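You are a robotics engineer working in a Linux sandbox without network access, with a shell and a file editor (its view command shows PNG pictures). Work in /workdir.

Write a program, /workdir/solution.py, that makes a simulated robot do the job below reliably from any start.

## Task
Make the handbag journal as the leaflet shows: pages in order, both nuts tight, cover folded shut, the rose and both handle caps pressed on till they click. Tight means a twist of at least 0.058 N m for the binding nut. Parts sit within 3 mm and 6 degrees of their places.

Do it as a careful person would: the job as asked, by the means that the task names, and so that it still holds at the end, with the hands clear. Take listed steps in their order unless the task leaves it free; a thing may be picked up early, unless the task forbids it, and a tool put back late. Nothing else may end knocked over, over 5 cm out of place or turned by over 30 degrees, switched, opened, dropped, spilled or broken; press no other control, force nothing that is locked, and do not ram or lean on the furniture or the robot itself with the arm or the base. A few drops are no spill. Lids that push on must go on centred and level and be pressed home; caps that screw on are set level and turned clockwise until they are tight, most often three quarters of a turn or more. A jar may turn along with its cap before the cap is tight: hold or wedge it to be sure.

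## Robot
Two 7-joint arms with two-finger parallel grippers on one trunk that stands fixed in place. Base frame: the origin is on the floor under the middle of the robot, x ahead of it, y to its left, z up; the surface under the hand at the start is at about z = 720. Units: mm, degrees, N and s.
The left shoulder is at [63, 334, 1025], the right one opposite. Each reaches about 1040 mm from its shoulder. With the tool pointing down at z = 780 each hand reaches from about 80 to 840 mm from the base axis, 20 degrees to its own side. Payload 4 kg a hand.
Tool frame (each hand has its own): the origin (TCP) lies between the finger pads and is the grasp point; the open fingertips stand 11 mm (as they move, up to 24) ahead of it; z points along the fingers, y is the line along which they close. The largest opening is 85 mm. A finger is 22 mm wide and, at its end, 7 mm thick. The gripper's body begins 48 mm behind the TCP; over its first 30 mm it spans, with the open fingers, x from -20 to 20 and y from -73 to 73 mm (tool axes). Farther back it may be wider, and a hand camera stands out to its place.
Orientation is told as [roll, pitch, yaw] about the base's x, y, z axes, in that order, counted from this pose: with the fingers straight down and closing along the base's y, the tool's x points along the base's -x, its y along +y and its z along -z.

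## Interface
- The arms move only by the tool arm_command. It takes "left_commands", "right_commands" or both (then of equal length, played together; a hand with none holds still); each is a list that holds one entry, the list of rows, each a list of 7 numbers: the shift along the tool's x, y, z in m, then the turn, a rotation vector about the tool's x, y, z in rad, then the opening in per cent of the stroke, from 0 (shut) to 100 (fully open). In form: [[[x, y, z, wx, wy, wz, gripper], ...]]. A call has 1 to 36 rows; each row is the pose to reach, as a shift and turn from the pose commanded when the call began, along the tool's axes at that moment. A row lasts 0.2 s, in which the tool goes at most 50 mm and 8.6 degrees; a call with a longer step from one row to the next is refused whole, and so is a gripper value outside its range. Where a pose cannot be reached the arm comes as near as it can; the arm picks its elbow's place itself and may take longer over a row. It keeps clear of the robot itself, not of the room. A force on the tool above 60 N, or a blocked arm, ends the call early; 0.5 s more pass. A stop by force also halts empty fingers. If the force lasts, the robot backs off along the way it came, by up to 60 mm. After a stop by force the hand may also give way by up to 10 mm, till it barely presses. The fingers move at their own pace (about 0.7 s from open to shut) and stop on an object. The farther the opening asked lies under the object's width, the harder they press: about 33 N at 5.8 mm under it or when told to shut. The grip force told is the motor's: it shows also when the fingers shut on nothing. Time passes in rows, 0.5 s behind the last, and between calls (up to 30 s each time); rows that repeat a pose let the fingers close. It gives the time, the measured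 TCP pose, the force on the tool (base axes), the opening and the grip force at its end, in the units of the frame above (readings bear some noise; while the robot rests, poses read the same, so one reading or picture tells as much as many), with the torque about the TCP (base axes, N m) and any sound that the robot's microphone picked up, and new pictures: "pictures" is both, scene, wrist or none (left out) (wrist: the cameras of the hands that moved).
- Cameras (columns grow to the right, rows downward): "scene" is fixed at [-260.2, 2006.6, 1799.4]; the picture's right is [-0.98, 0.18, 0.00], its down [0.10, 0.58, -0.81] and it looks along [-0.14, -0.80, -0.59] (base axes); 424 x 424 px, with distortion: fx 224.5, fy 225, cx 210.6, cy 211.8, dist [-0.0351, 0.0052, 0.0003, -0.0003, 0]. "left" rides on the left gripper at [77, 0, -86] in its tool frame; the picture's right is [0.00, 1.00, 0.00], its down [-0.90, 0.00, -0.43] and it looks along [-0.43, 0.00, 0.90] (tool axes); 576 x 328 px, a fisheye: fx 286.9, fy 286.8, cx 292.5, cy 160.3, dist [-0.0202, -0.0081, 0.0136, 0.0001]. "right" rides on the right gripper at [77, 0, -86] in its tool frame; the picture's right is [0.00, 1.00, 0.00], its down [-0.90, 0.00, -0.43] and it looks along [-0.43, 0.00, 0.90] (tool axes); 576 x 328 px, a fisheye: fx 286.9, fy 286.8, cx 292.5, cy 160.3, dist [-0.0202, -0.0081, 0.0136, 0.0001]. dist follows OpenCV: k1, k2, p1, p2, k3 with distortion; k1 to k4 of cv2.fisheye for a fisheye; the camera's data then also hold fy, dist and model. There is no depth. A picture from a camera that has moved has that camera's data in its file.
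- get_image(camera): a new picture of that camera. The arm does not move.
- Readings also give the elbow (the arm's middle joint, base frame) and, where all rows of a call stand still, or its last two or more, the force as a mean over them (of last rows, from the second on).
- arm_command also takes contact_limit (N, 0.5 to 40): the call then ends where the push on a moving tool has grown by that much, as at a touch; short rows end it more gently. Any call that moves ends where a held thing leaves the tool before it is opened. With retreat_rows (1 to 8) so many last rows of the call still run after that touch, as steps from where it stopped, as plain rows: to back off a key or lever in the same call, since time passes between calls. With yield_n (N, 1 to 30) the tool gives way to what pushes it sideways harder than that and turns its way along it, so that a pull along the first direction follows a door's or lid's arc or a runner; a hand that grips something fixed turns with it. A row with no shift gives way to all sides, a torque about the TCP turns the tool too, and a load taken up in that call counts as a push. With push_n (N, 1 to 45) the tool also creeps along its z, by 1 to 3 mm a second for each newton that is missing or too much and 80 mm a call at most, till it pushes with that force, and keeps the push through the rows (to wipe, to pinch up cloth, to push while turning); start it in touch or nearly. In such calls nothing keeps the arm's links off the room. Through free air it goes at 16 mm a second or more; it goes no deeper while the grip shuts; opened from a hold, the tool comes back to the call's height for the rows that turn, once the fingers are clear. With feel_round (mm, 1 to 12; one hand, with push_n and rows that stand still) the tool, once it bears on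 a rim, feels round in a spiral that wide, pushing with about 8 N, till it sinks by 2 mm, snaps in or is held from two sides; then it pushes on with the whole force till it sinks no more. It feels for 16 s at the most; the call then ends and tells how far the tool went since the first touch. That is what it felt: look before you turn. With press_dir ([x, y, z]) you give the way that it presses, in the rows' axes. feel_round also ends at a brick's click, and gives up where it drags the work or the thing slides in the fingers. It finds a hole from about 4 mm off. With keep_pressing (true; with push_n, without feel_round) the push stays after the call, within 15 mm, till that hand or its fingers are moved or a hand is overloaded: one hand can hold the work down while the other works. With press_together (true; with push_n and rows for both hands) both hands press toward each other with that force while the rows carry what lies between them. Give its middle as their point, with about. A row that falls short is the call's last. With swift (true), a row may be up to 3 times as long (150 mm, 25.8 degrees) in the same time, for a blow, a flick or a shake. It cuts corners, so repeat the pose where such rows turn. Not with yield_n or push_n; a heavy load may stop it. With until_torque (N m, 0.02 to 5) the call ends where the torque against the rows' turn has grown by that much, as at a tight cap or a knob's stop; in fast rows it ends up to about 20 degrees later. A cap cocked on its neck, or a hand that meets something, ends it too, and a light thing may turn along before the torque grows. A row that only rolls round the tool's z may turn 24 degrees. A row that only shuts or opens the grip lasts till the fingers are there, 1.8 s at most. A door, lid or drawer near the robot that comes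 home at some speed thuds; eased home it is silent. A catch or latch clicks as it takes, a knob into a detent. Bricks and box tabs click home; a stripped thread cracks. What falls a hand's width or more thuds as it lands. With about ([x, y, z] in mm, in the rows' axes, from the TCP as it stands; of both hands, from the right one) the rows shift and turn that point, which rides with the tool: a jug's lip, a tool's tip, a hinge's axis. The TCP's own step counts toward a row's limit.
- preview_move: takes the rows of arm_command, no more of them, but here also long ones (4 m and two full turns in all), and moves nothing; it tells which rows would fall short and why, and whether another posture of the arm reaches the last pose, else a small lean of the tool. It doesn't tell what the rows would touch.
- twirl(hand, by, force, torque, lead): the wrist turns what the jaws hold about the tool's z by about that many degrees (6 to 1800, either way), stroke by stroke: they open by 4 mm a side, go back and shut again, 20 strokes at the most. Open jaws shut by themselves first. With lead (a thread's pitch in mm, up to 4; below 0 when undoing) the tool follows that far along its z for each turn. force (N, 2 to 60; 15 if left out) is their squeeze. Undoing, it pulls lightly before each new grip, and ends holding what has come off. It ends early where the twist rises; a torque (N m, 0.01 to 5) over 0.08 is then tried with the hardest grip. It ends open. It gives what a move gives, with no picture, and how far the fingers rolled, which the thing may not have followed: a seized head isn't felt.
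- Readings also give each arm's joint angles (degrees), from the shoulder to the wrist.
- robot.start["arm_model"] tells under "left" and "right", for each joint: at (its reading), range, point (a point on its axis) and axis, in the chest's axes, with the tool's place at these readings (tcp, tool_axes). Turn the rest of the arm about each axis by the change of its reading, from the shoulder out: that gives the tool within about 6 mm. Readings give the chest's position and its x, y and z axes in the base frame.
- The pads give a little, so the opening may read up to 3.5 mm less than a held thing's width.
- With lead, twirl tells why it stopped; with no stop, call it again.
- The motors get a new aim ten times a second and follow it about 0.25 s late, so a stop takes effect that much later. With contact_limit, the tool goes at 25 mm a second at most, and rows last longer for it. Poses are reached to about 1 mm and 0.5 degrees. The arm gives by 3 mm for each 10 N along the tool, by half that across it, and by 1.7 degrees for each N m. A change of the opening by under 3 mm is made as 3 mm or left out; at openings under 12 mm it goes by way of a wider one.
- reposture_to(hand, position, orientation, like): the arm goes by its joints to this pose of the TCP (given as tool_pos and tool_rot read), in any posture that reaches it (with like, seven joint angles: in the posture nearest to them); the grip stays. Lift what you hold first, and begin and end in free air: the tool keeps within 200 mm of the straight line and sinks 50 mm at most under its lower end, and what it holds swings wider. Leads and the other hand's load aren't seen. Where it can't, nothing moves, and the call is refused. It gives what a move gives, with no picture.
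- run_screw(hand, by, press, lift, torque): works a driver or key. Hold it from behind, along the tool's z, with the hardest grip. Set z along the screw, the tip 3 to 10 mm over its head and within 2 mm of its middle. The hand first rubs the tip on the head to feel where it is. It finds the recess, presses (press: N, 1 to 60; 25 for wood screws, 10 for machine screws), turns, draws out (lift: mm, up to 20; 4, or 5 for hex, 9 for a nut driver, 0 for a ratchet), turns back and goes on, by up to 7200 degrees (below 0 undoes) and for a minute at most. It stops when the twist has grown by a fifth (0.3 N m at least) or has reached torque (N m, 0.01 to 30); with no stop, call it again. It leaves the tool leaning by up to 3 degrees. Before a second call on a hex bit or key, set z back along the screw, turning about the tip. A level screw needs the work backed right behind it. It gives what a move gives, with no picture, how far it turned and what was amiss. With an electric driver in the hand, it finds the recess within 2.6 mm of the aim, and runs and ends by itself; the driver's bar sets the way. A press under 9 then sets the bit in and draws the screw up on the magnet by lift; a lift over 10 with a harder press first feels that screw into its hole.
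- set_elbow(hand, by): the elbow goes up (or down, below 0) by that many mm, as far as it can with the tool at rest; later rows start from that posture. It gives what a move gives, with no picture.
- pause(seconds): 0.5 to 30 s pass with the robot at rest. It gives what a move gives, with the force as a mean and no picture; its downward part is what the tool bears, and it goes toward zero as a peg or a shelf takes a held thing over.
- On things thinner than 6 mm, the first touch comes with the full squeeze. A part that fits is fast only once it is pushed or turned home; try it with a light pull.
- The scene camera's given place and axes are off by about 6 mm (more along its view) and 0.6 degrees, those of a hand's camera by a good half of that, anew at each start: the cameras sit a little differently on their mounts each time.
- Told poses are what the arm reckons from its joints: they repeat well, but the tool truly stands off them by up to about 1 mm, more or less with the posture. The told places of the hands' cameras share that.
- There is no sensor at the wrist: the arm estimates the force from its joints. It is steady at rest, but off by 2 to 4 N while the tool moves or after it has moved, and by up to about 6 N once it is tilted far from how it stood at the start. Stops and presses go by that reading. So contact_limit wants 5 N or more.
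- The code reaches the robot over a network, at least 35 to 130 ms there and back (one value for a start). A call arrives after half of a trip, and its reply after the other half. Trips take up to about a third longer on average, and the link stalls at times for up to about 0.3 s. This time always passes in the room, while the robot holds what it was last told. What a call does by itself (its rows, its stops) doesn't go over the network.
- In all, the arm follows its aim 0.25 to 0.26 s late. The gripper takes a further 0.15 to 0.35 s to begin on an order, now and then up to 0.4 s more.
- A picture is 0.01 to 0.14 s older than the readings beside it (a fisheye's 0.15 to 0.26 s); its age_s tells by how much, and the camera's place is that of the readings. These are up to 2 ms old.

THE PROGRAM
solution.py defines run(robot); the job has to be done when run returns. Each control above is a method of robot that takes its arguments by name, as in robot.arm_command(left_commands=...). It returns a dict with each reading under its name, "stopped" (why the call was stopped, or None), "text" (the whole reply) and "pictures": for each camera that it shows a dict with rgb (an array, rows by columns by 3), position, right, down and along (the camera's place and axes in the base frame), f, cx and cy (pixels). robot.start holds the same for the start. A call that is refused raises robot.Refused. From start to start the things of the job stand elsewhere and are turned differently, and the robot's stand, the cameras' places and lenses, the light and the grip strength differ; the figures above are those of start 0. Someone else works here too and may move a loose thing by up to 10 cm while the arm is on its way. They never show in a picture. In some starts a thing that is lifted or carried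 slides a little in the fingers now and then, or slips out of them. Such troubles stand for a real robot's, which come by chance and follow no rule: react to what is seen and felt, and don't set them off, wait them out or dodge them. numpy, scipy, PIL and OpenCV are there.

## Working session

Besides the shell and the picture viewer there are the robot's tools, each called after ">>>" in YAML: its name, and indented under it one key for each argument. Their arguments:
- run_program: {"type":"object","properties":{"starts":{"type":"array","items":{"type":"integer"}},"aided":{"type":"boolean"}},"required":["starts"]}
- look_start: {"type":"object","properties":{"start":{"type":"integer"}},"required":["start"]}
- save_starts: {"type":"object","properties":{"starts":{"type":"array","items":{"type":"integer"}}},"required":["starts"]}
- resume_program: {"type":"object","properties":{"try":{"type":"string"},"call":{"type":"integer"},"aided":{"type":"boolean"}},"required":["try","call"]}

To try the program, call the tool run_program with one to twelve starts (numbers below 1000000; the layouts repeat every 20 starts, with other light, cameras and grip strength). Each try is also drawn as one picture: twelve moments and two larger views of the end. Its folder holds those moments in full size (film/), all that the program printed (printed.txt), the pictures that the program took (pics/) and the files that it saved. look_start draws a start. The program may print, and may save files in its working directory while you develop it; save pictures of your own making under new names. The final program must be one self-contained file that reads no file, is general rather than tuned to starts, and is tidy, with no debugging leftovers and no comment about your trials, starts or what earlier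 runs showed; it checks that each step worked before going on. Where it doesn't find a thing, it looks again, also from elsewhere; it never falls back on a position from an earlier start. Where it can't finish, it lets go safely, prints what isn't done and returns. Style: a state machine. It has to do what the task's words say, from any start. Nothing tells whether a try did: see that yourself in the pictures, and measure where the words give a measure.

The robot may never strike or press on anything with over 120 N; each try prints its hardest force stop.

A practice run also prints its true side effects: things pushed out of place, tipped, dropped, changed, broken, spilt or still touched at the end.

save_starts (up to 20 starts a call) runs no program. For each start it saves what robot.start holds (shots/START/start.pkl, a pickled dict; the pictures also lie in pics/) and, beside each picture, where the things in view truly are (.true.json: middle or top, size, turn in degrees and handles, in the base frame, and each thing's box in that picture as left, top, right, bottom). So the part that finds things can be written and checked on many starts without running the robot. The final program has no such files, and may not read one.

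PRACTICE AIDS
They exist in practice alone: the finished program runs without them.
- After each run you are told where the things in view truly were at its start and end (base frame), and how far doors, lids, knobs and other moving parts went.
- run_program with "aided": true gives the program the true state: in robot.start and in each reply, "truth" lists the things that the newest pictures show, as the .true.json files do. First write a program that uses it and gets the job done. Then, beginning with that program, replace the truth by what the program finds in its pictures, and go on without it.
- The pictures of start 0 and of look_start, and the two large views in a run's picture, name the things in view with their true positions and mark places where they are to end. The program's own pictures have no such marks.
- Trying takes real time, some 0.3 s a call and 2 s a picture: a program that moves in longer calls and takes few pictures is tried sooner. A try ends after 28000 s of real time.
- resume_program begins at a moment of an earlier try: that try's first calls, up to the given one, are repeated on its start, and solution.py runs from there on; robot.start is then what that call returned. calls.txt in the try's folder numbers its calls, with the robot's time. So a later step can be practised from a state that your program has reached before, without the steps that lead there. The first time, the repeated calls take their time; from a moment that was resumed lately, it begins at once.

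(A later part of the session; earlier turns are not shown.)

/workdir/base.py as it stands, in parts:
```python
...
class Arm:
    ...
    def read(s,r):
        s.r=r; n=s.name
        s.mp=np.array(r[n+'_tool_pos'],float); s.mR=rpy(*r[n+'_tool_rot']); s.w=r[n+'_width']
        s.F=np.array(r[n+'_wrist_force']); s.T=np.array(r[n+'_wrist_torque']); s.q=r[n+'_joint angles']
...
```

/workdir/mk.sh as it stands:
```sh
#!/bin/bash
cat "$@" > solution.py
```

View /workdir/view/a.png

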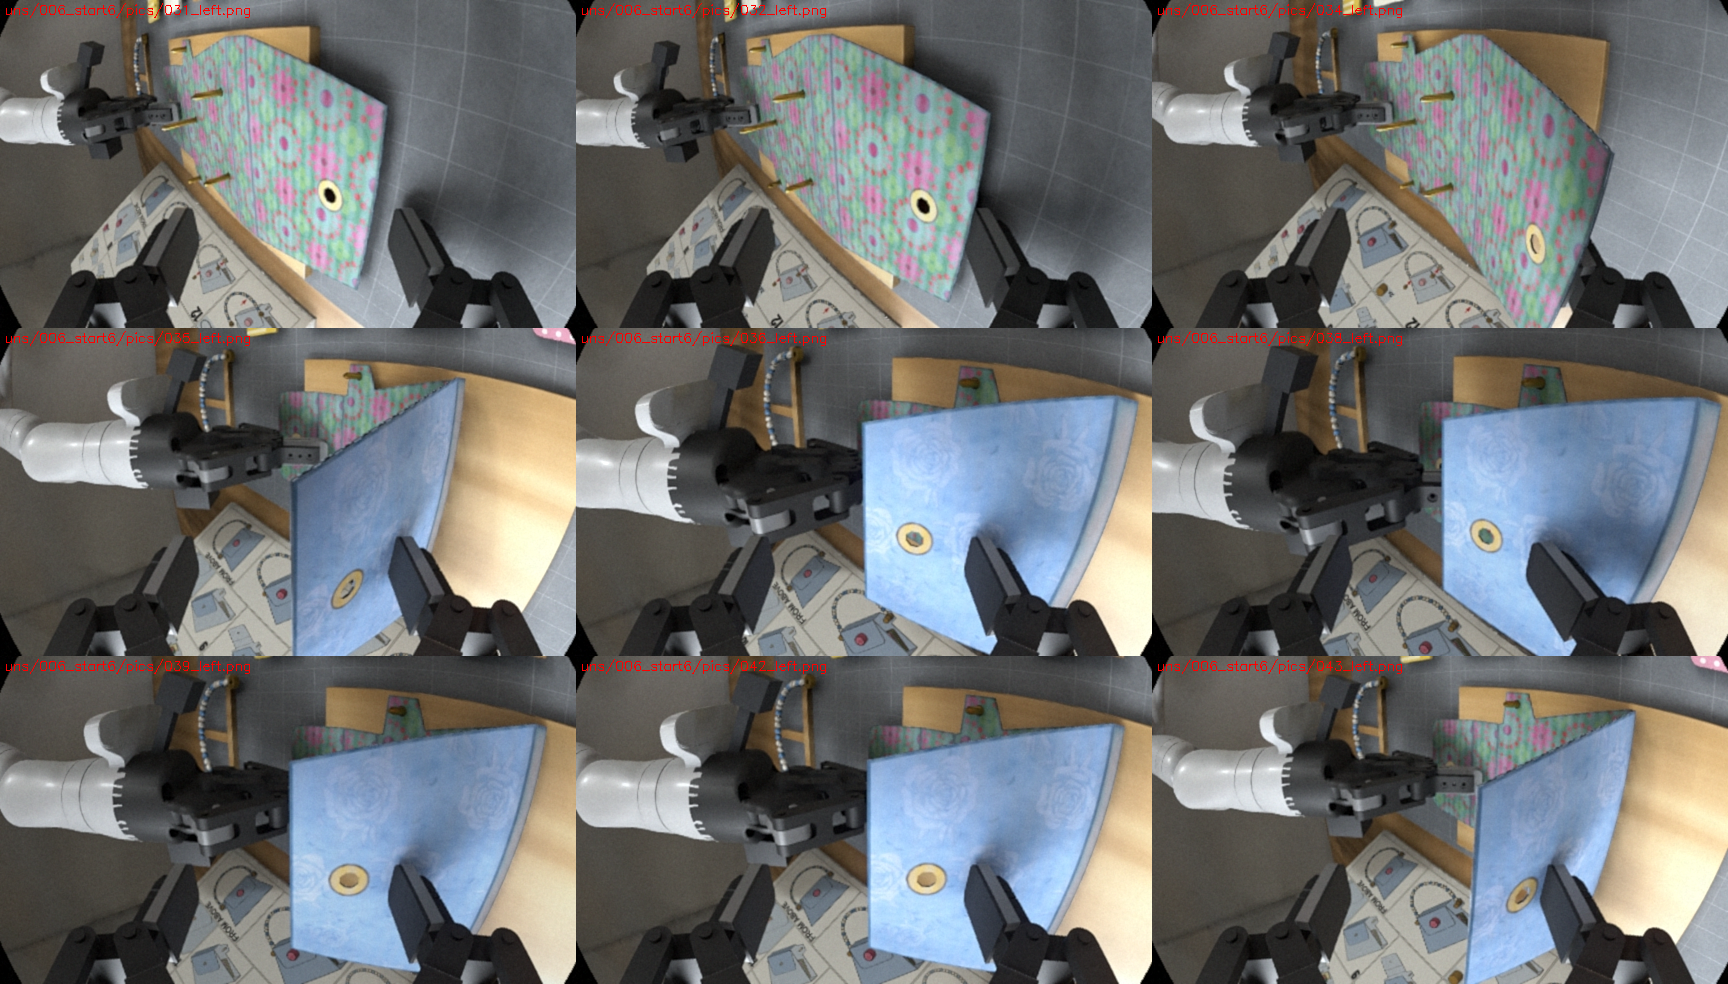

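```bash
cd /workdir
cat > m3.py <<'E'
import cv2,numpy as np
from scipy.optimize import least_squares
from scipy import ndimage as ni
M=cv2.imread('cover_ortho.png')[...,::-1].astype(np.float32); x0,y0,res=425,-95,0.2
def patch(x,y,r=17,s=.1):
    X,Y=np.meshgrid(np.arange(-r,r+s/2,s),np.arange(-r,r+s/2,s),indexing='ij')
    return cv2.remap(M,((y+Y-y0)/res).astype(np.float32),((x+X-x0)/res).astype(np.float32),cv2.INTER_CUBIC)
def sym(x,y,r):
    def f(p):
        P=patch(x+p[0],y+p[1],r,.4); a=P[...,0]-P[...,1]; return (a-a[::-1,::-1]).ravel()
    S=least_squares(f,[0,0],diff_step=None,x_scale=1,loss='soft_l1',f_scale=10,jac=lambda p:np.stack([(f(p+d)-f(p-d))/.4 for d in np.eye(2)*.2],1))
    return x+S.x[0],y+S.x[1]
rings=[(465.4,5,6),(465.3,67.3,9),(496.4,36.2,9),(527.4,5.3,6),(527.3,67.3,9),(558.3,36.3,9),(464.6,130,5),(464.4,192,6),(495.5,161,9),(526.6,130,5),(526.5,192,5),(557.4,161,9),(501,-62.6,3)]
pinks=[(496.4,5,7),(465.4,36.2,9),(527.4,36.2,9),(496.4,67.3,9),(558.3,67.3,9),(558.3,5,5),(464.5,161,9),(526.5,161,9),(495.5,192,7),(557.4,192,8),(470,-62.6,6),(532,-62.6,9)]
R=[sym(*p) for p in rings]; P=[sym(*p) for p in pinks]
print(np.round(R,2).tolist()); print(np.round(P,2).tolist()); print(sym(512,197,7),sym(512.4,-60.6,7))
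a=np.median([patch(*R[i]) for i in (1,2,4,8,11)],0); b=np.median([patch(*P[i]) for i in (1,2,3,6,7)],0)
I=np.hstack([a,b]); rg=np.clip(128+(I[...,0]-I[...,1])*1.3,0,255)
cv2.imwrite('view/a.png',np.hstack([I[...,::-1],np.dstack([rg]*3)]))
X,Y=np.meshgrid(np.arange(-17,17.05,.1),np.arange(-17,17.05,.1)); r=np.hypot(X,Y)
for im in (a,b): print([int((im[...,0]-im[...,1])[abs(r-k)<.3].mean()) for k in range(17)])
E
python3 m3.py
```

```text
[[465.44, 5.15], [465.22, 67.05], [496.34, 36.03], [527.32, 5.23], [527.23, 67.12], [558.18, 36.22], [464.58, 129.98], [464.25, 192.19], [495.48, 160.88], [526.57, 130.04], [526.39, 191.94], [557.43, 160.85], [501.17, -62.77]]
[[496.38, 4.96], [465.31, 35.78], [527.27, 35.91], [496.23, 66.88], [558.18, 66.98], [558.25, 4.95], [464.45, 160.85], [526.43, 160.82], [495.48, 191.86], [557.43, 191.81], [470.77, -62.82], [532.06, -62.53]]
(np.float64(512.0288824224398), np.float64(196.59982056946546)) (np.float64(512.2818357763534), np.float64(-60.61483357827828))
[70, 68, 61, 37, 0, -26, -33, -30, -22, -15, -14, -8, 13, 34, 27, -3, -30]
[57, 51, 47, 65, 77, 76, 69, 59, 46, 25, 10, 3, -8, -26, -35, -35, -28][ WARN:0@0.439] global loadsave.cpp:1063 imwrite_ Unsupported depth image for selected encoder is fallbacked to CV_8U.
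```

View /workdir/view/a.png

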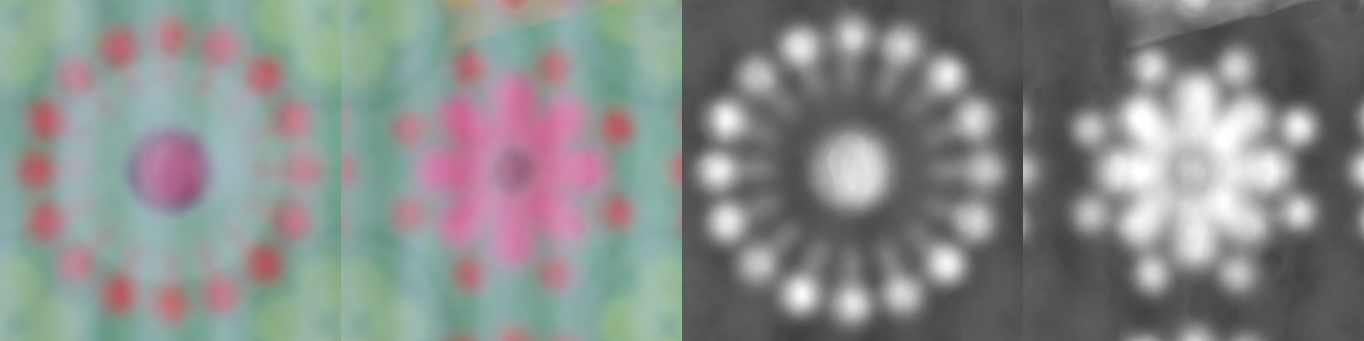

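```bash
cd /workdir
mkdir -p src; cat > src/a_geom.py <<'E'
"""Assembles the handbag journal with two arms and their hand cameras.

Units are mm, degrees and N. A pose is a 4 x 4 matrix in the base frame.
"""
import cv2
import numpy as np
from scipy import ndimage
from scipy.optimize import least_squares
from scipy.spatial.transform import Rotation

# ---------------------------------------------------------------- geometry

UP = np.array([0.0, 0.0, 1.0])
TOOL_DOWN = np.diag([-1.0, 1.0, -1.0])


def vec(*values):
    return np.array(values, float)


def norm(v):
    return float(np.linalg.norm(v))


def unit(v):
    return np.asarray(v, float) / (np.linalg.norm(v, axis=-1, keepdims=True) + 1e-12)


def wrap(angle, period=360.0):
    return (angle + period / 2) % period - period / 2


def turn(rotvec):
    return Rotation.from_rotvec(rotvec, degrees=True).as_matrix()


def rotvec_of(matrix):
    return Rotation.from_matrix(matrix[:3, :3]).as_rotvec(degrees=True)


def heading(v):
    return float(np.degrees(np.arctan2(v[1], v[0])))


def toward(angle):
    return vec(np.cos(np.radians(angle)), np.sin(np.radians(angle)), 0)


def pose(position, rotation=np.eye(3)):
    matrix = np.eye(4)
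    matrix[:3, :3], matrix[:3, 3] = rotation, position
    return matrix


def flat(position, yaw=0.0):
    return pose(position, turn(UP * yaw))


def inverse(matrix):
    return np.linalg.inv(matrix)


def apply(matrix, points):
    return np.asarray(points, float) @ matrix[:3, :3].T + matrix[:3, 3]


def moved(matrix, shift):
    return pose(matrix[:3, 3] + shift, matrix[:3, :3])


def raised(matrix, by):
    return moved(matrix, UP * by)


def at_height(matrix, z):
    return raised(matrix, z - matrix[2, 3])


def yaw_of(matrix):
    return heading(matrix[:3, 0])


def tilt_of(matrix):
    return float(np.degrees(np.arccos(np.clip(matrix[2, 2], -1, 1))))


def levelled(matrix):
    return flat(matrix[:3, 3], yaw_of(matrix))


def gap(a, b):
    """Distance and angle between two poses."""
    return norm(a[:3, 3] - b[:3, 3]), norm(rotvec_of(inverse(a) @ b))


def swing(a, b):
    """Rotation vector of the shortest turn from direction a to direction b."""
    axis = np.cross(a, b)
    return unit(axis) * np.degrees(np.arctan2(norm(axis), np.dot(a, b)))


def tool(yaw, lean=(0, 0, 0)):
    """Tool orientation: pointing down, turned by yaw, then leant by a rotation vector."""
    return turn(lean) @ turn(UP * yaw) @ TOOL_DOWN


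def yaw_and_lean(matrix):
    lean = swing(-UP, matrix[:3, 2])
    return yaw_of(turn(-lean) @ matrix[:3, :3] @ TOOL_DOWN), lean


def plane_grid(x0, x1, y0, y1, step, z=0.0):
    x, y = np.meshgrid(np.arange(x0, x1 + step / 2, step), np.arange(y0, y1 + step / 2, step),
                       indexing="ij")
    return np.stack([x, y, np.full(x.shape, float(z))], -1)


def inside(polygon, points):
    """Which points lie within a polygon in the x-y plane."""
    x, y = points[..., 0], points[..., 1]
    result = np.zeros(x.shape, bool)
    for (ax, ay), (bx, by) in zip(polygon, np.roll(polygon, 1, 0)):
        if ay != by:
            result ^= ((ay > y) != (by > y)) & (x < ax + (y - ay) * (bx - ax) / (by - ay))
    return result


def finger_reach(width):
    """How far the fingertips stand ahead of the TCP; the fingers swing as they close."""
    return 24.3 - 57.15 * (1 - np.sqrt(1 - (width / 114.3 - 0.094) ** 2))


E
cat > src/b_kit.py <<'E'
# ---------------------------------------------------------------- the kit

TABLE_Z = 720.0
BOARD_THICK = 6.0
BLOCK_SIZE = (231.0, 160.0, 8.0)
CARD = 1.6

# The cover's frame: origin on top of the back panel's middle, x toward the front panel.
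SPINE_HINGE, SPINE_WIDTH, FRONT_LENGTH = 51.0, 26.0, 98.0
STRIP_HINGE, STRIP_WIDTH, FLAP_LENGTH = -51.0, 28.0, 58.0
HALF_OUTLINE = [(175, 50.5), (77, 76.5), (51, 76.5), (-18, 59), (-23.5, 76.5), (-43.5, 76.5),
                (-46, 51), (-79, 50), (-130, 47), (-137, 39)]
COVER_OUTLINE = np.array(HALF_OUTLINE + [(x, -y) for x, y in HALF_OUTLINE[::-1]], float)
FRONT_EYELET, FLAP_EYELET = 149.6, -107.6
CLASP_POST, CLASP_HEIGHT = vec(-22, 0, 0), 35.5
BINDING_POSTS, BINDING_HEIGHT = (vec(39, 35, 0), vec(39, -35, 0)), 22.5
EAR_PINS, PIN_HEIGHT = (vec(-34, 68, 0), vec(-34, -68, 0)), 15.0
SEAT_ON_BLOCK = -17.0

# The print: a lattice of rings and daisies, laid out afresh on each panel (from x, to x, a ring).
PRINT_PITCH = 31.0
PRINT_PANELS = ((-137, -79, (-109.7, 11.15)), (-79, -51, (-51.0, 42.2)), (-51, 51, (-42.0, 46.9)),
                (51, 77, (77.0, 16.6)), (77, 175, (82.9, 47.6)))

# A page's frame: origin on top of its middle, x toward the holes.
PAGE_ORDER = ("kraft", "yellow", "green", "cream", "pink")
PAGE_WIDTH, PAGE_LENGTH, PAGE_THICK = 54.0, 112.0, 3.0
PAGE_HOLES, PAGE_HOLE_RADIUS = (vec(18, 35, 0), vec(18, -35, 0)), 3.1
PAGE_SEAT = 21.0


E
cat > src/c_view.py <<'E'
# ---------------------------------------------------------------- pictures

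class View:
    """One picture of a hand camera, with its fisheye model.

    The correction is the mount's error: a shift and a turn in the camera's axes,
    and the focal length's error in per cent.
    """

    def __init__(self, picture, correction=np.zeros(7), width=85.0):
        self.picture, self.width = picture, width
        self.rgb = np.asarray(picture["rgb"], np.float32)
        left, _, right = np.linalg.svd([picture["right"], picture["down"], picture["along"]])
        self.told = pose(picture["position"], (left @ right).T)
        self.centre = vec(picture["cx"], picture["cy"])
        self.dist = np.asarray(picture["dist"], float)
        self.correct(correction)

    def correct(self, correction):
        self.frame = self.told @ pose(correction[:3], turn(correction[3:6]))
        self.position = self.frame[:3, 3]
        self.focal = vec(self.picture["f"], self.picture["fy"]) * (1 + correction[6] / 100)

    def _stretch(self, angle):
        return np.polyval([*self.dist[::-1], 1.0], angle * angle)

    def pixel(self, points):
        q = (np.asarray(points, float) - self.position) @ self.frame[:3, :3]
        radius = np.hypot(q[..., 0], q[..., 1]) + 1e-9
        angle = np.minimum(np.arctan2(radius, q[..., 2]), 1.5)
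        return q[..., :2] * (angle * self._stretch(angle) / radius)[..., None] * self.focal + self.centre

    def ray(self, pixels):
        m = (np.asarray(pixels, float) - self.centre) / self.focal
        radius = np.linalg.norm(m, axis=-1) + 1e-9
        angle = radius
        for _ in range(5):
            angle = radius / self._stretch(angle)
        q = np.concatenate([m * (np.sin(angle) / radius)[..., None], np.cos(angle)[..., None]], -1)
        return q @ self.frame[:3, :3].T

    def on_plane(self, pixels, point, normal=UP):
        rays = self.ray(pixels)
        return self.position + rays * (np.dot(point - self.position, normal) / (rays @ normal))[..., None]

    def free(self):
        """The pixels that neither the hand's own fingers nor the lens's rim cover."""
        if not hasattr(self, "_free"):
            rows, columns = self.rgb.shape[:2]
            mask = np.zeros((rows, columns), np.uint8)
            cv2.circle(mask, tuple(int(c) for c in self.centre), 305, 1, -1)
            mask[:2], mask[-8:], mask[:, :2], mask[:, -2:] = 0, 0, 0, 0
            grip = self.told @ inverse(CAMERA_MOUNT)
            half, tip = self.width / 2, finger_reach(self.width)
            for side in (1, -1):
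                pad = [(x, side * y, z) for x in (-13, 13) for y, z in
                       ((half - 1.5, tip + 2), (half + 10, tip + 2), (half + 20, tip - 20),
                        (half - 1.5, tip - 42))]
                link = [(x, side * y, z) for x in (-18, 18) for y, z in
                        ((half + 2, tip - 32), (half + 32, tip - 30), (72, -62), (8, -62))]
                for corners in (pad, link):
                    hull = cv2.convexHull(self.pixel(apply(grip, corners)).round().astype(np.int32))
                    cv2.fillConvexPoly(mask, hull, 0)
            self._free = mask
        return self._free

    def sample(self, points, image=None):
        """The colours at a 2-D array of points in space, and which of them are in sight."""
        where = self.pixel(points).astype(np.float32)
        colours = cv2.remap(self.rgb if image is None else image, where[..., 0], where[..., 1],
                            cv2.INTER_CUBIC, borderMode=cv2.BORDER_REPLICATE)
        seen = cv2.remap(self.free(), where[..., 0], where[..., 1], cv2.INTER_NEAREST) > 0
        return np.maximum(colours, 0), seen


CAMERA_MOUNT = pose([77, 0, -86], np.array([[0, 1, 0], [-0.903, 0, -0.43], [-0.43, 0, 0.903]]).T)


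def blur(image, sigma):
    return cv2.GaussianBlur(np.asarray(image, np.float32), (0, 0), sigma)


def redness(colours):
    return (colours[..., 0] - colours[..., 1]) / (colours.sum(-1) + 60)


def vertex(before, peak, after):
    """Offset of a parabola's peak from the middle of three samples."""
    return np.clip(0.5 * (before - after) / (before + after - 2 * peak - 1e-9), -0.6, 0.6)


def adjust(start, errors, sigma):
    """The pose near start that makes errors(pose) least; sigma (shift, turn) holds it near."""
    sigma = np.asarray(sigma, float)
    free = sigma > 0

    def candidate(x):
        step = np.zeros(6)
        step[free] = x
        return pose(start[:3, 3] + step[:3], turn(step[3:]) @ start[:3, :3])

    def residuals(x):
        e = errors(candidate(x)) / 0.5
        return np.concatenate([e / (1 + e * e / 4) ** 0.25, x / sigma[free]])

    return candidate(least_squares(residuals, np.zeros(free.sum()), method="lm", max_nfev=120).x)


ON_LEVEL = (30, 30, 0, 0, 0, 30)
NEAR_LEVEL = (30, 30, 5, 0.3, 0.3, 30)
ANY_WAY = (30, 30, 10, 8, 8, 30)


E
cat > src/d_cover.py <<'E'
# ---------------------------------------------------------------- finding the cover

def cover_print(points):
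    """How red the cover's inside is at points of its frame."""
    x, y = points[..., 0], points[..., 1]
    result = np.full(x.shape, -0.3, np.float32)
    for x0, x1, (ring_x, ring_y) in PRINT_PANELS:
        i, j = np.round((x - ring_x) / PRINT_PITCH), np.round((y - ring_y) / PRINT_PITCH)
        offset = (x - ring_x - i * PRINT_PITCH) + 1j * (y - ring_y - j * PRINT_PITCH)
        radius, angle = abs(offset), np.angle(offset, deg=True)

        def dots(count, distance, size, phase=0.0):
            return abs(radius * np.exp(1j * np.radians(wrap(angle - phase, 360 / count))) - distance) < size

        ring = (radius < 3.8) | dots(16, 13.3, 1.7)
        daisy = (radius < 6) | dots(8, 7, 2.4) | dots(8, 11.3, 1.6, 22.5)
        result[(x >= x0) & (x < x1) & np.where((i + j) % 2 == 0, ring, daisy)] = 0.7
    for eyelet in (FRONT_EYELET, FLAP_EYELET):
        result[np.hypot(x - eyelet, y) < 8.2] = 0.15
    return result


PRINT_STEP = 0.5
PRINT_GRID = plane_grid(-160, 198, -100, 100, PRINT_STEP)
PRINT = blur(cover_print(PRINT_GRID), 1.4)
PRINT_AREA = ndimage.binary_erosion(inside(COVER_OUTLINE, PRINT_GRID), iterations=2)


def print_marks(view, cover, reach, span=(-137, 175)):
    """Patches of the print that a picture shows: their places on the cover and their pixels."""
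    colours, seen = view.sample(apply(cover, PRINT_GRID))
    red = blur(redness(colours), 1.0)
    half, far = 20, int(reach / PRINT_STEP)
    places, found = [], []
    for i in range(70, red.shape[0] - 65, 24):
        for j in range(68, red.shape[1] - 65, 24):
            patch = np.s_[i - half:i + half + 1, j - half:j + half + 1]
            place = PRINT_GRID[i, j]
            if not (span[0] <= place[0] <= span[1] and PRINT_AREA[patch].all() and seen[patch].all()):
                continue
            window = red[i - half - far:i + half + far + 1, j - half - far:j + half + far + 1]
            score = cv2.matchTemplate(window, PRINT[patch], cv2.TM_CCOEFF_NORMED)
            a, b = np.unravel_index(score.argmax(), score.shape)
            if score[a, b] > 0.72 and 0 < a < 2 * far and 0 < b < 2 * far:
                shift = vec(a + vertex(*score[a - 1:a + 2, b]) - far,
                            b + vertex(*score[a, b - 1:b + 2]) - far, 0)
                places.append(place)
                found.append(place + shift * PRINT_STEP)
    if not places:
        return np.zeros((0, 3)), np.zeros((0, 2))
    return np.array(places), view.pixel(apply(cover, found))


def fit_cover(views, cover, sigma=NEAR_LEVEL, reaches=(10, 2.5)):
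    """The cover's pose from its print, or None where too little of it is found near the guess."""
    for reach in reaches:
        marks = [(view, *print_marks(view, cover, reach)) for view in views]

        def errors(guess):
            return np.concatenate([(view.pixel(apply(guess, places)) - pixels).ravel()
                                   for view, places, pixels in marks])

        if len(errors(cover)) < 24:
            return None
        cover = adjust(cover, errors, sigma)
    good = np.linalg.norm(errors(cover).reshape(-1, 2), axis=1) < 1.6
    return cover if good.sum() >= 12 and good.mean() > 0.5 else None


def calibrate(views, cover, correction):
    """The camera mount's error, from pictures of the cover lying level at a known height."""
    sigma = vec(4, 4, 5, 0.6, 0.6, 0.6, 0.3, 30, 30, 30, 0.2, 0.2)
    start = cover
    x = np.concatenate([correction, np.zeros(5)])

    def cover_at(x):
        return pose(start[:3, 3] + [x[7], x[8], 0], turn([x[10], x[11], x[9]]) @ start[:3, :3])

    for reach in (12, 2.5):
        marks = [(view, *print_marks(view, cover_at(x), reach, (-100, 130))) for view in views]

        def errors(x):
            for view in views:
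                view.correct(x[:7])
            return np.concatenate([(view.pixel(apply(cover_at(x), places)) - pixels).ravel()
                                   for view, places, pixels in marks])

        def residuals(x):
            e = errors(x) / 0.5
            return np.concatenate([0.3 * e / (1 + e * e / 4) ** 0.25, x / sigma])

        if min(len(places) for _, places, _ in marks) < 10:
            return None
        x = least_squares(residuals, x, method="lm", max_nfev=400).x
        error = np.median(abs(errors(x)))
    return (x[:7], cover_at(x)) if error < 0.6 else None


E
cat > dev.py <<'E'
import glob,json,time,sys
exec(''.join(open(f).read() for f in sorted(glob.glob('/workdir/src/[a-e]*.py'))))
np.set_printoptions(suppress=True,linewidth=200,precision=2)
def load(f,corr=np.zeros(7),width=85.):
    d=json.load(open(f[:-4]+'.json')); d['rgb']=cv2.imread(f)[...,::-1].copy(); return View(d,corr,width)
def save(ims,cols=1,out='view/a.png',scale=1):
    ims=[np.clip(np.dstack([i]*3) if i.ndim==2 else i,0,255).astype(np.uint8) for i in ims]
    if scale!=1: ims=[cv2.resize(i,None,fx=scale,fy=scale,interpolation=cv2.INTER_CUBIC if scale>1 else cv2.INTER_AREA) for i in ims]
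    h=max(i.shape[0] for i in ims); w=max(i.shape[1] for i in ims)
    M=np.zeros(((len(ims)+cols-1)//cols*h,cols*w,3),np.uint8)
    for k,i in enumerate(ims): M[k//cols*h:k//cols*h+i.shape[0],k%cols*w:k%cols*w+i.shape[1]]=i
    cv2.imwrite(out,M[...,::-1])
def P(m): return None if m is None else (m[:3,3].round(2).tolist(),round(yaw_of(m),2),round(tilt_of(m),2))
E
cat > t1.py <<'E'
from dev import *
fs=sorted(glob.glob('runs/005_start6/pics/*right.png'))[1:]
V=[load(f) for f in fs]
c0=flat([512,49,735.6],90)
for sub in (range(11),(0,4,5,3),(1,2,7,8,9,10)):
    t=time.time(); x,c=calibrate([V[i] for i in sub],c0,np.zeros(7)); print(x,P(c),time.time()-t)
x,c=calibrate(V,c0,np.zeros(7))
for v in V:
    t=time.time(); k=fit_cover([v],c,ANY_WAY); pl,px=print_marks(v,k,2.5); e=v.pixel(apply(k,pl))-px
    print(P(k),len(pl),e.std(0),round(time.time()-t,2))
a=load('runs/004_start6/pics/024_left.png',width=17); b=V[0]
save([v.rgb*(0.5+0.5*v.free()[...,None])+(1-v.free()[...,None])*vec(90,0,0) for v in (a,b)],2)
E
python3 t1.py
```

```text
[-1.18  1.5  -4.88 -0.03  0.63 -0.15 -0.18] ([512.05, 46.9, 735.6], 90.13, 0.01) 1.321732997894287
[-1.06  0.6  -5.28 -0.35  0.6  -0.08 -0.02] ([512.07, 46.93, 735.6], 90.06, 0.05) 0.46187901496887207
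[-0.97  1.34 -4.92 -0.04  0.58 -0.16 -0.12] ([512.06, 46.92, 735.6], 90.13, 0.03) 0.6892902851104736
([511.65, 46.66, 734.78], 90.16, 0.27) 177 [0.21 0.1 ] 0.26
([512.54, 46.77, 735.74], 90.16, 0.23) 174 [0.2  0.09] 0.25
([511.85, 46.78, 735.74], 90.18, 0.25) 174 [0.23 0.1 ] 0.26
([512.08, 46.89, 735.82], 90.18, 0.15) 153 [0.2  0.14] 0.24
([512.01, 47.06, 735.67], 90.15, 0.33) 146 [0.16 0.17] 0.22
([512.07, 47.11, 735.44], 90.09, 0.25) 153 [0.15 0.21] 0.23
([512.24, 46.61, 735.28], 90.13, 0.12) 152 [0.1  0.21] 0.24
([512.07, 46.97, 735.82], 90.12, 0.09) 155 [0.16 0.14] 0.24
([511.83, 46.86, 735.55], 90.13, 0.02) 176 [0.21 0.11] 0.26
([512.0, 46.99, 735.78], 90.14, 0.2) 192 [0.1  0.21] 0.26
([512.13, 46.86, 735.79], 90.17, 0.22) 187 [0.2  0.11] 0.26
```

View /workdir/view/a.png

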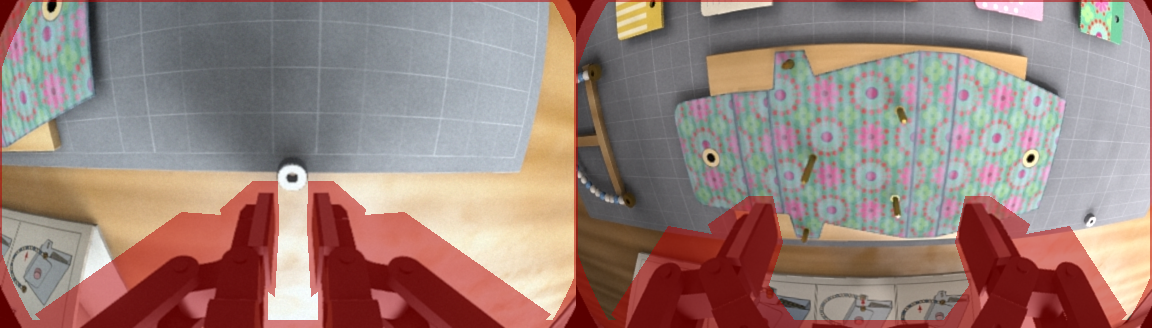

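```bash
cd /workdir; cat > src/e1_edges.py <<'E'
# ---------------------------------------------------------------- edges and pages

def segment(a, b, step=3.0):
    """Points along an edge with their normals, which point to its right."""
    a, b = np.asarray(a, float), np.asarray(b, float)
    points = np.linspace(a, b, max(2, int(norm(b - a) / step)))
    return points, np.tile(unit(np.cross(b - a, UP)), (len(points), 1))


def circle(centre, radius, count=20):
    normals = np.array([toward(360 * k / count) for k in range(count)])
    return centre + radius * normals, normals


def joined(*edges):
    return tuple(np.concatenate(part) for part in zip(*edges))


def edge_marks(view, points, normals, reach):
    """For points of an outline, the nearest strong step of colour across it.

    Gives which points have one, its pixel, the pixel direction across it and its height.
    """
    offsets = np.arange(-reach - 1, reach + 1.01, 0.2)
    colours, seen = view.sample(points[:, None] + normals[:, None] * offsets[:, None])
    step = np.linalg.norm(ndimage.gaussian_filter1d(colours, 2.0, axis=1, order=1), axis=2) / 0.2
    best = np.argmax((step * np.exp(-0.5 * (offsets / reach) ** 2))[:, 4:-4], axis=1) + 4
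    before, peak, after = (step[np.arange(len(step)), best + k] for k in (-1, 0, 1))
    found = points + normals * (offsets[best] + 0.2 * vertex(before, peak, after))[:, None]
    pixels = view.pixel(found)
    along = unit(view.pixel(found + 0.5 * np.cross(normals, UP)) - pixels)
    valid = seen.all(1) & (peak > 5) & (peak >= before) & (peak >= after)
    return valid, pixels, along[:, ::-1] * [1, -1], peak


def fit_edges(views, start, outline, sigma, reaches, shown=None):
    """Fits an outline (points, normals) to the pictures.

    Gives the pose and, for each point of it, 1 if it meets an edge, 0 if not, NaN if hidden.
    """
    points, normals = outline
    for reach in reaches:
        marks, visible = [], []
        for view in views:
            world = apply(start, points)
            in_sight = view.sample(world[:, None])[1][:, 0]
            if shown is not None:
                in_sight &= shown(view, world, normals @ start[:3, :3].T)
            valid, pixels, across, _ = edge_marks(view, world, normals @ start[:3, :3].T, reach)
            marks.append((view, valid & in_sight, pixels, across))
            visible.append(in_sight)

        def misses(guess):
            return [((view.pixel(apply(guess, points)) - pixels) * across).sum(1)
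                    for view, _, pixels, across in marks]

        def errors(guess):
            return np.concatenate([miss[mark[1]] for miss, mark in zip(misses(guess), marks)])

        if len(errors(start)) < 8:
            return start, np.zeros(len(points))
        start = adjust(start, errors, sigma)
    met = np.array([mark[1] & (abs(miss) < 1.2) for miss, mark in zip(misses(start), marks)])
    return start, np.where(np.any(visible, 0), met.any(0), np.nan)


def share(met):
    """The part of the visible points that met an edge."""
    return float(np.nanmean(met)) if np.isfinite(met).sum() >= 6 else 0.0


def rectangle(length, width, corner=5.0, step=3.0):
    x, y = length / 2, width / 2
    return joined(segment((x, corner - y, 0), (x, y - corner, 0), step),
                  segment((x - corner, y, 0), (corner - x, y, 0), step),
                  segment((-x, y - corner, 0), (-x, corner - y, 0), step),
                  segment((corner - x, -y, 0), (x - corner, -y, 0), step))


PAGE_OUTLINE = joined(*(circle(hole, PAGE_HOLE_RADIUS) for hole in PAGE_HOLES),
                      rectangle(PAGE_WIDTH, PAGE_LENGTH))


def fit_page(views, page, sigma, reaches=(5, 2.5, 1.2, 0.8)):
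    page, met = fit_edges(views, page, PAGE_OUTLINE, sigma, reaches)
    return page if share(met[:40]) > 0.6 and share(met[40:]) > 0.6 else None


E
cat > src/f_arm.py <<'E'
# ---------------------------------------------------------------- the arms

class Trouble(Exception):
    """A step did not go as it should."""


TRAVEL_Z = 815.0
STROKE = 85.0


class Arm:
    """One arm: its measured pose, the pose last commanded, and its camera."""

    def __init__(self, robot, name):
        self.robot, self.name = robot, name
        self.side = 1 if name == "left" else -1
        self.shoulder = (np.array(robot.start["chest position"])
                         + robot.start["arm_model"][name]["point"][1])
        self.correction = np.zeros(7)
        self.read(robot.start)
        self.aim = self.pose
        self.opening = STROKE
        self.yaw = yaw_and_lean(self.pose)[0]

    def read(self, reply):
        self.reply = reply
        angles = Rotation.from_euler("xyz", reply[self.name + "_tool_rot"], degrees=True)
        self.pose = pose(reply[self.name + "_tool_pos"], angles.as_matrix() @ TOOL_DOWN)
        self.width = reply[self.name + "_width"]
        self.force = np.array(reply[self.name + "_wrist_force"])

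    def adopt(self, reply):
        """Takes the measured pose as the commanded one, after a call that found its own way."""
        self.read(reply)
        self.aim = self.pose
        self.yaw += wrap(yaw_and_lean(self.pose)[0] - self.yaw)
        return reply

    def view(self, reply=None):
        reply = reply or self.reply
        return View(reply["pictures"][self.name], self.correction, reply[self.name + "_width"])

    def look(self):
        self.read(self.robot.get_image(camera=self.name))
        return self.view()

    def strain(self, target):
        """By how many mm the wrist would be outside its comfortable distance from the shoulder."""
        distance = norm(apply(target, (0, 0, -310)) - self.shoulder)
        return max(0.0, distance - 712, 275 - distance)

    def winding(self, *targets):
        """The yaw of the first target, in the turn that leaves the wrist most room for them all."""
        yaws = np.unwrap([yaw_and_lean(target)[0] for target in targets], period=360)
        offsets = [yaw - heading(apply(target, (0, 0, -310)) - self.shoulder)
                   for yaw, target in zip(yaws, targets)]
        middle = (min(offsets) + max(offsets)) / 2
        near = middle + 360 * round((self.yaw - yaws[0]) / 360)
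        if abs(near + 180) + (max(offsets) - min(offsets)) / 2 < 175:
            return yaws[0] + near - middle
        return yaws[0] + wrap(middle + 180) - 180 - middle

    def move(self, *targets, opening=None, step=45.0, yaw=None, rest=0, loaded=False, **options):
        """Goes through the targets in straight lines; gives why it stopped early, or None.

        yaw names the last target's yaw in full turns; loaded says the tool ends pressing on something.
        """
        if opening is not None:
            self.opening = float(np.clip(opening, 0, STROKE))
        rows = []
        position, (_, lean), angle = self.aim[:3, 3], yaw_and_lean(self.aim), self.yaw
        for target in targets:
            new_angle, new_lean = yaw_and_lean(target)
            near = angle if yaw is None or target is not targets[-1] else yaw
            new_angle = near + wrap(new_angle - near)
            count = int(np.ceil(max(norm(target[:3, 3] - position) / step, 1,
                                    np.hypot(new_angle - angle, 1.3 * norm(new_lean - lean)) / 7.5)))
            for k in np.arange(1, count + 1) / count:
                row_angle = angle + k * (new_angle - angle)
                rows.append((pose(position + k * (target[:3, 3] - position),
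                                  tool(row_angle, lean + k * (new_lean - lean))), row_angle))
            position, lean, angle = target[:3, 3], new_lean, new_angle
        rows += (rows[-1:] or [(self.aim, self.yaw)]) * max(rest, 0 if rows else 1)
        while rows:
            batch, rows = rows[:36], rows[36:]
            steps = [inverse(self.aim) @ row for row, _ in batch]
            commands = [[*map(float, s[:3, 3] / 1000), *map(float, np.radians(rotvec_of(s))),
                         self.opening / STROKE * 100] for s in steps]
            extra = {k: v for k, v in options.items() if not (rows and k == "pictures")}
            reply = self.robot.arm_command(**{self.name + "_commands": [commands]}, **extra)
            self.read(reply)
            self.aim, self.yaw = batch[-1]
            stopped = reply["stopped"] or ("out of reach" if "out of reach" in reply["text"] else None)
            if stopped:
                self.yaw = min(batch, key=lambda row: sum(gap(row[0], self.pose)))[1]
                self.adopt(reply)
                return stopped
            distance, angle = gap(self.aim, self.pose)
            if not loaded and (distance > 2 or angle > 1):
                self.adopt(reply)
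        return None

    def go(self, *targets, **options):
        """A move that must get there."""
        stopped = self.move(*targets, **options)
        if stopped:
            raise Trouble(f"the {self.name} arm stopped: {stopped}")

    def settle(self, target, tolerance=0.3, **options):
        """Goes to a pose and takes out what the motors leave over."""
        self.go(target, rest=1, **options)
        for _ in range(3):
            distance, angle = gap(self.pose, target)
            if distance < tolerance and angle < 0.5:
                break
            self.aim = self.pose
            self.go(target, rest=1)
        self.aim = target

    def travel(self, target, *later, height=TRAVEL_Z, **options):
        """Goes up, across and down to a pose, with the wrist turned to suit the later poses too."""
        height = max(height, min(self.aim[2, 3], target[2, 3]))
        way = [at_height(self.aim, height)] if self.aim[2, 3] < height - 1 else []
        above = at_height(target, max(height, target[2, 3]))
        self.go(*way, above, yaw=self.winding(target, *later),
                **(options if target[2, 3] >= height else {"opening": options.get("opening")}))
        if target[2, 3] < height:
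            self.go(target, step=25, **options)

    def shoot(self, target=None, *later):
        """A picture from a pose, taken once the arm has come to rest."""
        if target is None:
            self.go(rest=1, pictures="wrist")
        else:
            self.travel(target, *later, rest=3, pictures="wrist")
        return self.view()

    def grip(self, opening, **options):
        self.move(opening=opening, rest=1, **options)

    def touch(self, target, limit=6.0):
        """Moves gently toward a pose; tells whether something was met on the way."""
        stopped = self.move(target, step=2.0, contact_limit=limit)
        if stopped == "out of reach":
            raise Trouble(f"the {self.name} arm cannot reach that far")
        return stopped is not None

    def tip_z(self):
        return apply(self.pose, (0, 0, finger_reach(self.width)))[2]

    def park(self):
        if self.side * self.aim[1, 3] < 480:
            self.travel(pose((400, 520 * self.side, 900), tool(self.yaw)), height=860, opening=STROKE)


E
cat > dbg.py <<'E'
np.set_printoptions(suppress=True,linewidth=200,precision=2)
def P(m): return None if m is None else (m[:3,3].round(2).tolist(),round(yaw_of(m),2),round(tilt_of(m),2))
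def show(a,tag=''):
    r=a.reply
    extra=[l for l in r['text'].split('\n') if not l.startswith(('left_','right_','time_s','chest','left joints','right joints'))]
    print(tag,a.name[0],r['time_s'],a.pose[:3,3],r[a.name+'_tool_rot'],'w',a.width,'gf',r[a.name+'_gripper_force'],'F',a.force,'|'.join(extra))
def truth(r,*names):
    out=[t for t in r.get('truth',[]) if any(n in t['name'] for n in names)]
    return out
def ptruth(r,*names):
    print('   T:','; '.join(f"{t['name'].replace('journal cover','c')} {[int(x) for x in t['centre']]} {t.get('yaw','')} {t.get('tilt','')} {t.get('now','')}" for t in truth(r,*names)))
E
cat > e1.py <<'E'
def calib(a,cover):
    c=apply(cover,(10,0,0)); V=[]
    y0=-20 if a.name=='right' else -60
    for d,yaw in (((0,0,170),y0),((0,0,85),y0),((0,0,85),y0-80),((0,0,85),y0-160),((-30,30,75),y0-160)):
        V.append(a.shoot(pose(c+d,tool(yaw))))
    a.correction,cover=calibrate(V,cover,a.correction); print(a.name,a.correction,P(cover),a.reply[a.name+'_joint angles'])
    return cover
def run(robot):
    L,R=Arm(robot,'left'),Arm(robot,'right')
    R.park()
    calib(L,flat([512,49,735.6],90)); L.park()
    cover=calib(R,flat([512,49,735.6],90))
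    a=R
    G=pose((0,40,finger_reach(54)-5),tool(-90))
    G=pose((0,-40,finger_reach(54)-5),tool(-90))
    for n,y in enumerate((70,-115,255,-22,163)):
        page=flat([347,y,737],90)
        v=a.shoot(raised(page@G,40)); page=fit_page([v],page,NEAR_LEVEL); print('page',P(page))
        page=levelled(at_height(page,737))
        a.go(raised(page@G,12),opening=66); a.settle(raised(page@G,9)); a.touch(page@G); show(a,'at')
        a.grip(52); show(a,'grip')
        held=inverse(a.pose)@page
        seat=cover@flat((PAGE_SEAT,0,3*n+3))
        a.go(raised(a.aim,20),step=10)
        hover=at_height(seat,735.6+22.5+3+5)
        a.travel(hover@inverse(held),height=800); v=a.shoot()
        c=fit_cover([v],cover); p=fit_page([v],a.pose@held,(10,10,2,2,2,5),(2.5,1.2,.8)); print('cover',P(c),'page',P(p),'exp',P(a.pose@held))
        held=inverse(a.pose)@p
        seat=levelled(c)@flat((PAGE_SEAT,0,3*n+3))
        tgt=at_height(seat,735.6+22.5+3+1.5)@inverse(held)
        a.settle(tgt); print('  err',a.pose[:3,3]-tgt[:3,3])
        print('  touched',a.touch(raised(seat,3)@inverse(held)),a.pose[:3,3]-(raised(seat,3)@inverse(held))[:3,3]); show(a)
        a.grip(62); a.go(raised(a.aim,50),step=15,rest=2,pictures='wrist'); ptruth(a.reply,'page','cover'); a.grip(85)
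E
./mk.sh src/[a-f]*.py dbg.py e1.py
```

```text
(no output)
```

>>> run_program:
  starts: [6]

```text
start 6: the program crashed; ended at 125 s after 69 calls; force stops 0; side effects: hj page2 is still touched; picture: runs/007_start6/film.png
truly, at the start (base frame, mm): journal cover middle [512.0, 49.0, 753.0], turned -90.0 degrees; board page middle [347.0, 70.0, 735.0], turned -90.0 degrees; board page middle [347.0, -115.0, 735.0], turned -90.0 degrees; board page middle [347.0, 255.0, 735.0], turned -90.0 degrees; board page middle [347.0, -22.0, 735.0], turned -90.0 degrees; board page middle [347.0, 163.0, 735.0], turned -90.0 degrees; bead handle middle [492.0, -233.0, 738.0], turned -90.0 degrees; binding nut middle [339.0, 335.0, 730.0], turned 73.0 degrees; binding nut middle [590.0, 316.0, 730.0], turned -96.0 degrees; rose button middle [308.0, 392.0, 732.0], turned 0.0 degrees; handle cap middle [263.0, -363.0, 726.0], turned -38.0 degrees; handle cap middle [294.0, -292.0, 732.0], turned 83.0 degrees; journal cover flap middle [512.0, -58.0, 735.0], turned to -0.0 degrees (shut 90.0, open 0.0); journal cover top strip middle [512.0, -16.0, 735.0], turned to -0.0 degrees (shut 90.0, open 0.0); journal cover front panel middle [512.0, 172.0, 735.0], turned to -0.0 degrees (shut 90.0, open 0.0); handle rest middle [492.0, -246.0, 730.0], turned -90.0 degrees
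truly, at the end (base frame, mm): journal cover middle [512.0, 49.0, 753.0], turned -90.0 degrees; board page middle [512.0, 69.0, 737.0], turned -90.0 degrees; board page middle [512.0, 69.0, 740.0], turned -90.0 degrees; board page middle [511.0, 68.0, 764.0], turned -91.0 degrees; board page middle [347.0, -24.0, 735.0], turned -90.0 degrees; board page middle [347.0, 161.0, 735.0], turned -90.0 degrees; bead handle middle [492.0, -233.0, 738.0], turned -90.0 degrees; binding nut middle [339.0, 335.0, 730.0], turned 73.0 degrees; binding nut middle [590.0, 316.0, 730.0], turned -96.0 degrees; pressing block middle [512.0, 66.0, 730.0], turned -90.0 degrees; journal cover spine middle [512.0, 113.0, 735.0], turned to 0.0 degrees (shut 90.0, open 0.0); journal cover top strip middle [512.0, -16.0, 735.0], turned to 0.0 degrees (shut 90.0, open 0.0); journal cover front panel middle [512.0, 172.0, 735.0], turned to -0.0 degrees (shut 90.0, open 0.0); project board middle [442.0, 70.0, 723.0], turned -90.0 degrees; journal cover flap middle [512.0, -58.0, 735.0], turned to -0.0 degrees (shut 90.0, open 0.0); handbag journal leaflet middle [749.0, -25.0, 853.0], turned -90.0 degrees
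truly, parts that move: journal cover flap turns from 90 (shut) to 0 (open) degrees: -0 at the start, -0 to -0 on the way, -0 at the end; journal cover top strip turns from 90 (shut) to 0 (open) degrees: -0 at the start, -0 to -0 on the way, 0 at the end; journal cover front panel turns from 90 (shut) to 0 (open) degrees: -0 at the start, -0 to -0 on the way, -0 at the end; journal cover spine turns from 90 (shut) to 0 (open) degrees: 0 at the start, 0 to 0 on the way, 0 at the end
left [ 0.03  0.46  2.01  0.06 -0.19 -0.25 -0.03] ([512.83, 48.36, 735.6], 90.15, 0.12) [14.2, 42.8, -24.8, 96.0, 23.6, 46.3, -9.5]
right [-0.91  0.4  -5.23 -0.39  0.51  0.24  0.04] ([512.14, 46.91, 735.6], 89.72, 0.06) [47.0, 51.3, 4.8, 70.8, -4.6, 58.2, -41.5]
page ([347.08, 67.85, 737.5], 89.72, 0.22)
at r 64.7 [387.   67.8 751.7] [0.0, 0.1, 0.0] w 66.0 gf 0.0 F [-0.1 -1.   1.3] 
grip r 66.0 [387.   67.9 751.9] [0.0, 0.1, 0.0] w 54.2 gf 17.9 F [-0.3 -0.6  1.6] 
cover ([511.93, 46.98, 735.46], 89.77, 0.22) page ([510.8, 67.14, 767.19], 88.35, 0.4) exp ([512.08, 68.25, 766.6], 89.72, 0.0)
  err [ 0.03  0.04 -0.02]
  touched False [ 0.03 -0.16  0.02]
 r 75.2 [553.3  70.  755.5] [-0.1, 0.7, 1.5] w 54.2 gf 17.5 F [ 1.8 -0.1 -0.1] 
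   T: 
page ([347.0, -116.9, 737.91], 89.75, 0.25)
at r 90.0 [ 386.6 -117.4  752.4] [-0.1, 0.0, -0.1] w 66.3 gf 0.1 F [-0.1 -0.7  0.4] 
grip r 91.3 [ 386.6 -117.5  752.6] [-0.1, 0.0, -0.1] w 54.2 gf 17.8 F [-0.1 -0.7  0.7] 
cover ([511.96, 46.92, 735.35], 89.76, 0.23) page ([510.48, 66.09, 767.48], 88.77, 0.22) exp ([511.25, 68.13, 766.76], 89.75, 0.22)
  err [ 0.01 -0.16  0.42]
  touched False [ 0.01 -0.26 -0.23]
 r 102.8 [552.4  69.8 759. ] [0.0, -0.2, 0.9] w 54.2 gf 17.2 F [0.9 0.  0.2] 
   T: 
page ([347.05, 253.02, 737.42], 89.77, 0.07)
at r 118.7 [387.  252.4 750.4] [0.2, 0.1, -0.4] w 66.3 gf 0.0 F [ 0.5 -0.2  0.3] 
grip r 120.1 [386.6 252.5 751.3] [0.0, -0.2, -0.4] w 53.9 gf 19.2 F [-0.3 -0.3  1.9] 
cover ([512.09, 46.74, 735.37], 89.77, 0.21) page None exp ([512.08, 67.45, 765.31], 89.87, 0.3)
Traceback (most recent call last):
  File "solution.py", line 656, in run
    held=inverse(a.pose)@p
         ~~~~~~~~~~~~~~~^~
ValueError: matmul: Input operand 1 does not have enough dimensions (has 0, gufunc core with signature (n?,k),(k,m?)->(n?,m?) requires 1)
```

```bash
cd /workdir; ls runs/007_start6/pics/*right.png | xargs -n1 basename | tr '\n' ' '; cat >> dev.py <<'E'
def overlay(v,*sets,scale=3,crop=None):
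    im=cv2.resize(np.clip(v.rgb,0,255).astype(np.uint8),None,fx=scale,fy=scale,interpolation=cv2.INTER_CUBIC)
    for pts,col in zip(sets,((255,0,0),(0,0,255),(0,200,0),(255,0,255),(0,255,255))):
        for q in v.pixel(np.asarray(pts).reshape(-1,3)): cv2.circle(im,tuple(int(round(x)) for x in (q+.5)*scale-.5),1,col,-1)
    if crop is not None: im=im[crop[1]*scale:crop[3]*scale,crop[0]*scale:crop[2]*scale]
    return im
def pics(run,hand): return sorted(glob.glob(f'runs/{run}/pics/*{hand}.png'))
def toolpose(v): return v.told@inverse(CAMERA_MOUNT)
E
cat > t1.py <<'E'
from dev import *
fs=pics('007_start6','right'); x=vec(-0.91,0.4,-5.23,-0.39,0.51,0.24,0.04)
ims=[]
for f in fs[6:]:
    v=load(f,x); print(f[-13:],toolpose(v)[:3,3],[P(fit_page([v],flat([347,y,737.4],90),NEAR_LEVEL)) for y in (-24,161)])
for k,p in ((7,flat([510.8,67.14,767.19],88.35)),(13,flat([512.08,67.45,765.31],89.87))):
    v=load(fs[k],x,54); ims.append(overlay(v,apply(p,PAGE_OUTLINE[0]),crop=(140,0,440,328)))
save(ims,2)
E
python3 t1.py
```

```text
000_right.png 016_right.png 017_right.png 018_right.png 020_right.png 022_right.png 026_right.png 039_right.png 045_right.png 049_right.png 062_right.png 070_right.png 074_right.png 087_right.png 026_right.png [387.48  67.64 790.92] [([346.71, -24.56, 737.17], 89.76, 0.28), ([347.42, 160.16, 737.7], 89.75, 0.69)]
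039_right.png [552.55  66.29 780.59] [None, None]
045_right.png [554.41  67.99 805.18] [None, None]
049_right.png [ 387.74 -117.63  791.83] [([347.33, -24.56, 737.97], 89.79, 0.62), None]
062_right.png [551.61  65.48 781.52] [None, None]
070_right.png [552.59  68.07 808.4 ] [None, None]
074_right.png [387.46 252.2  791.79] [None, None]
087_right.png [552.45  64.89 778.59] [None, None]
```

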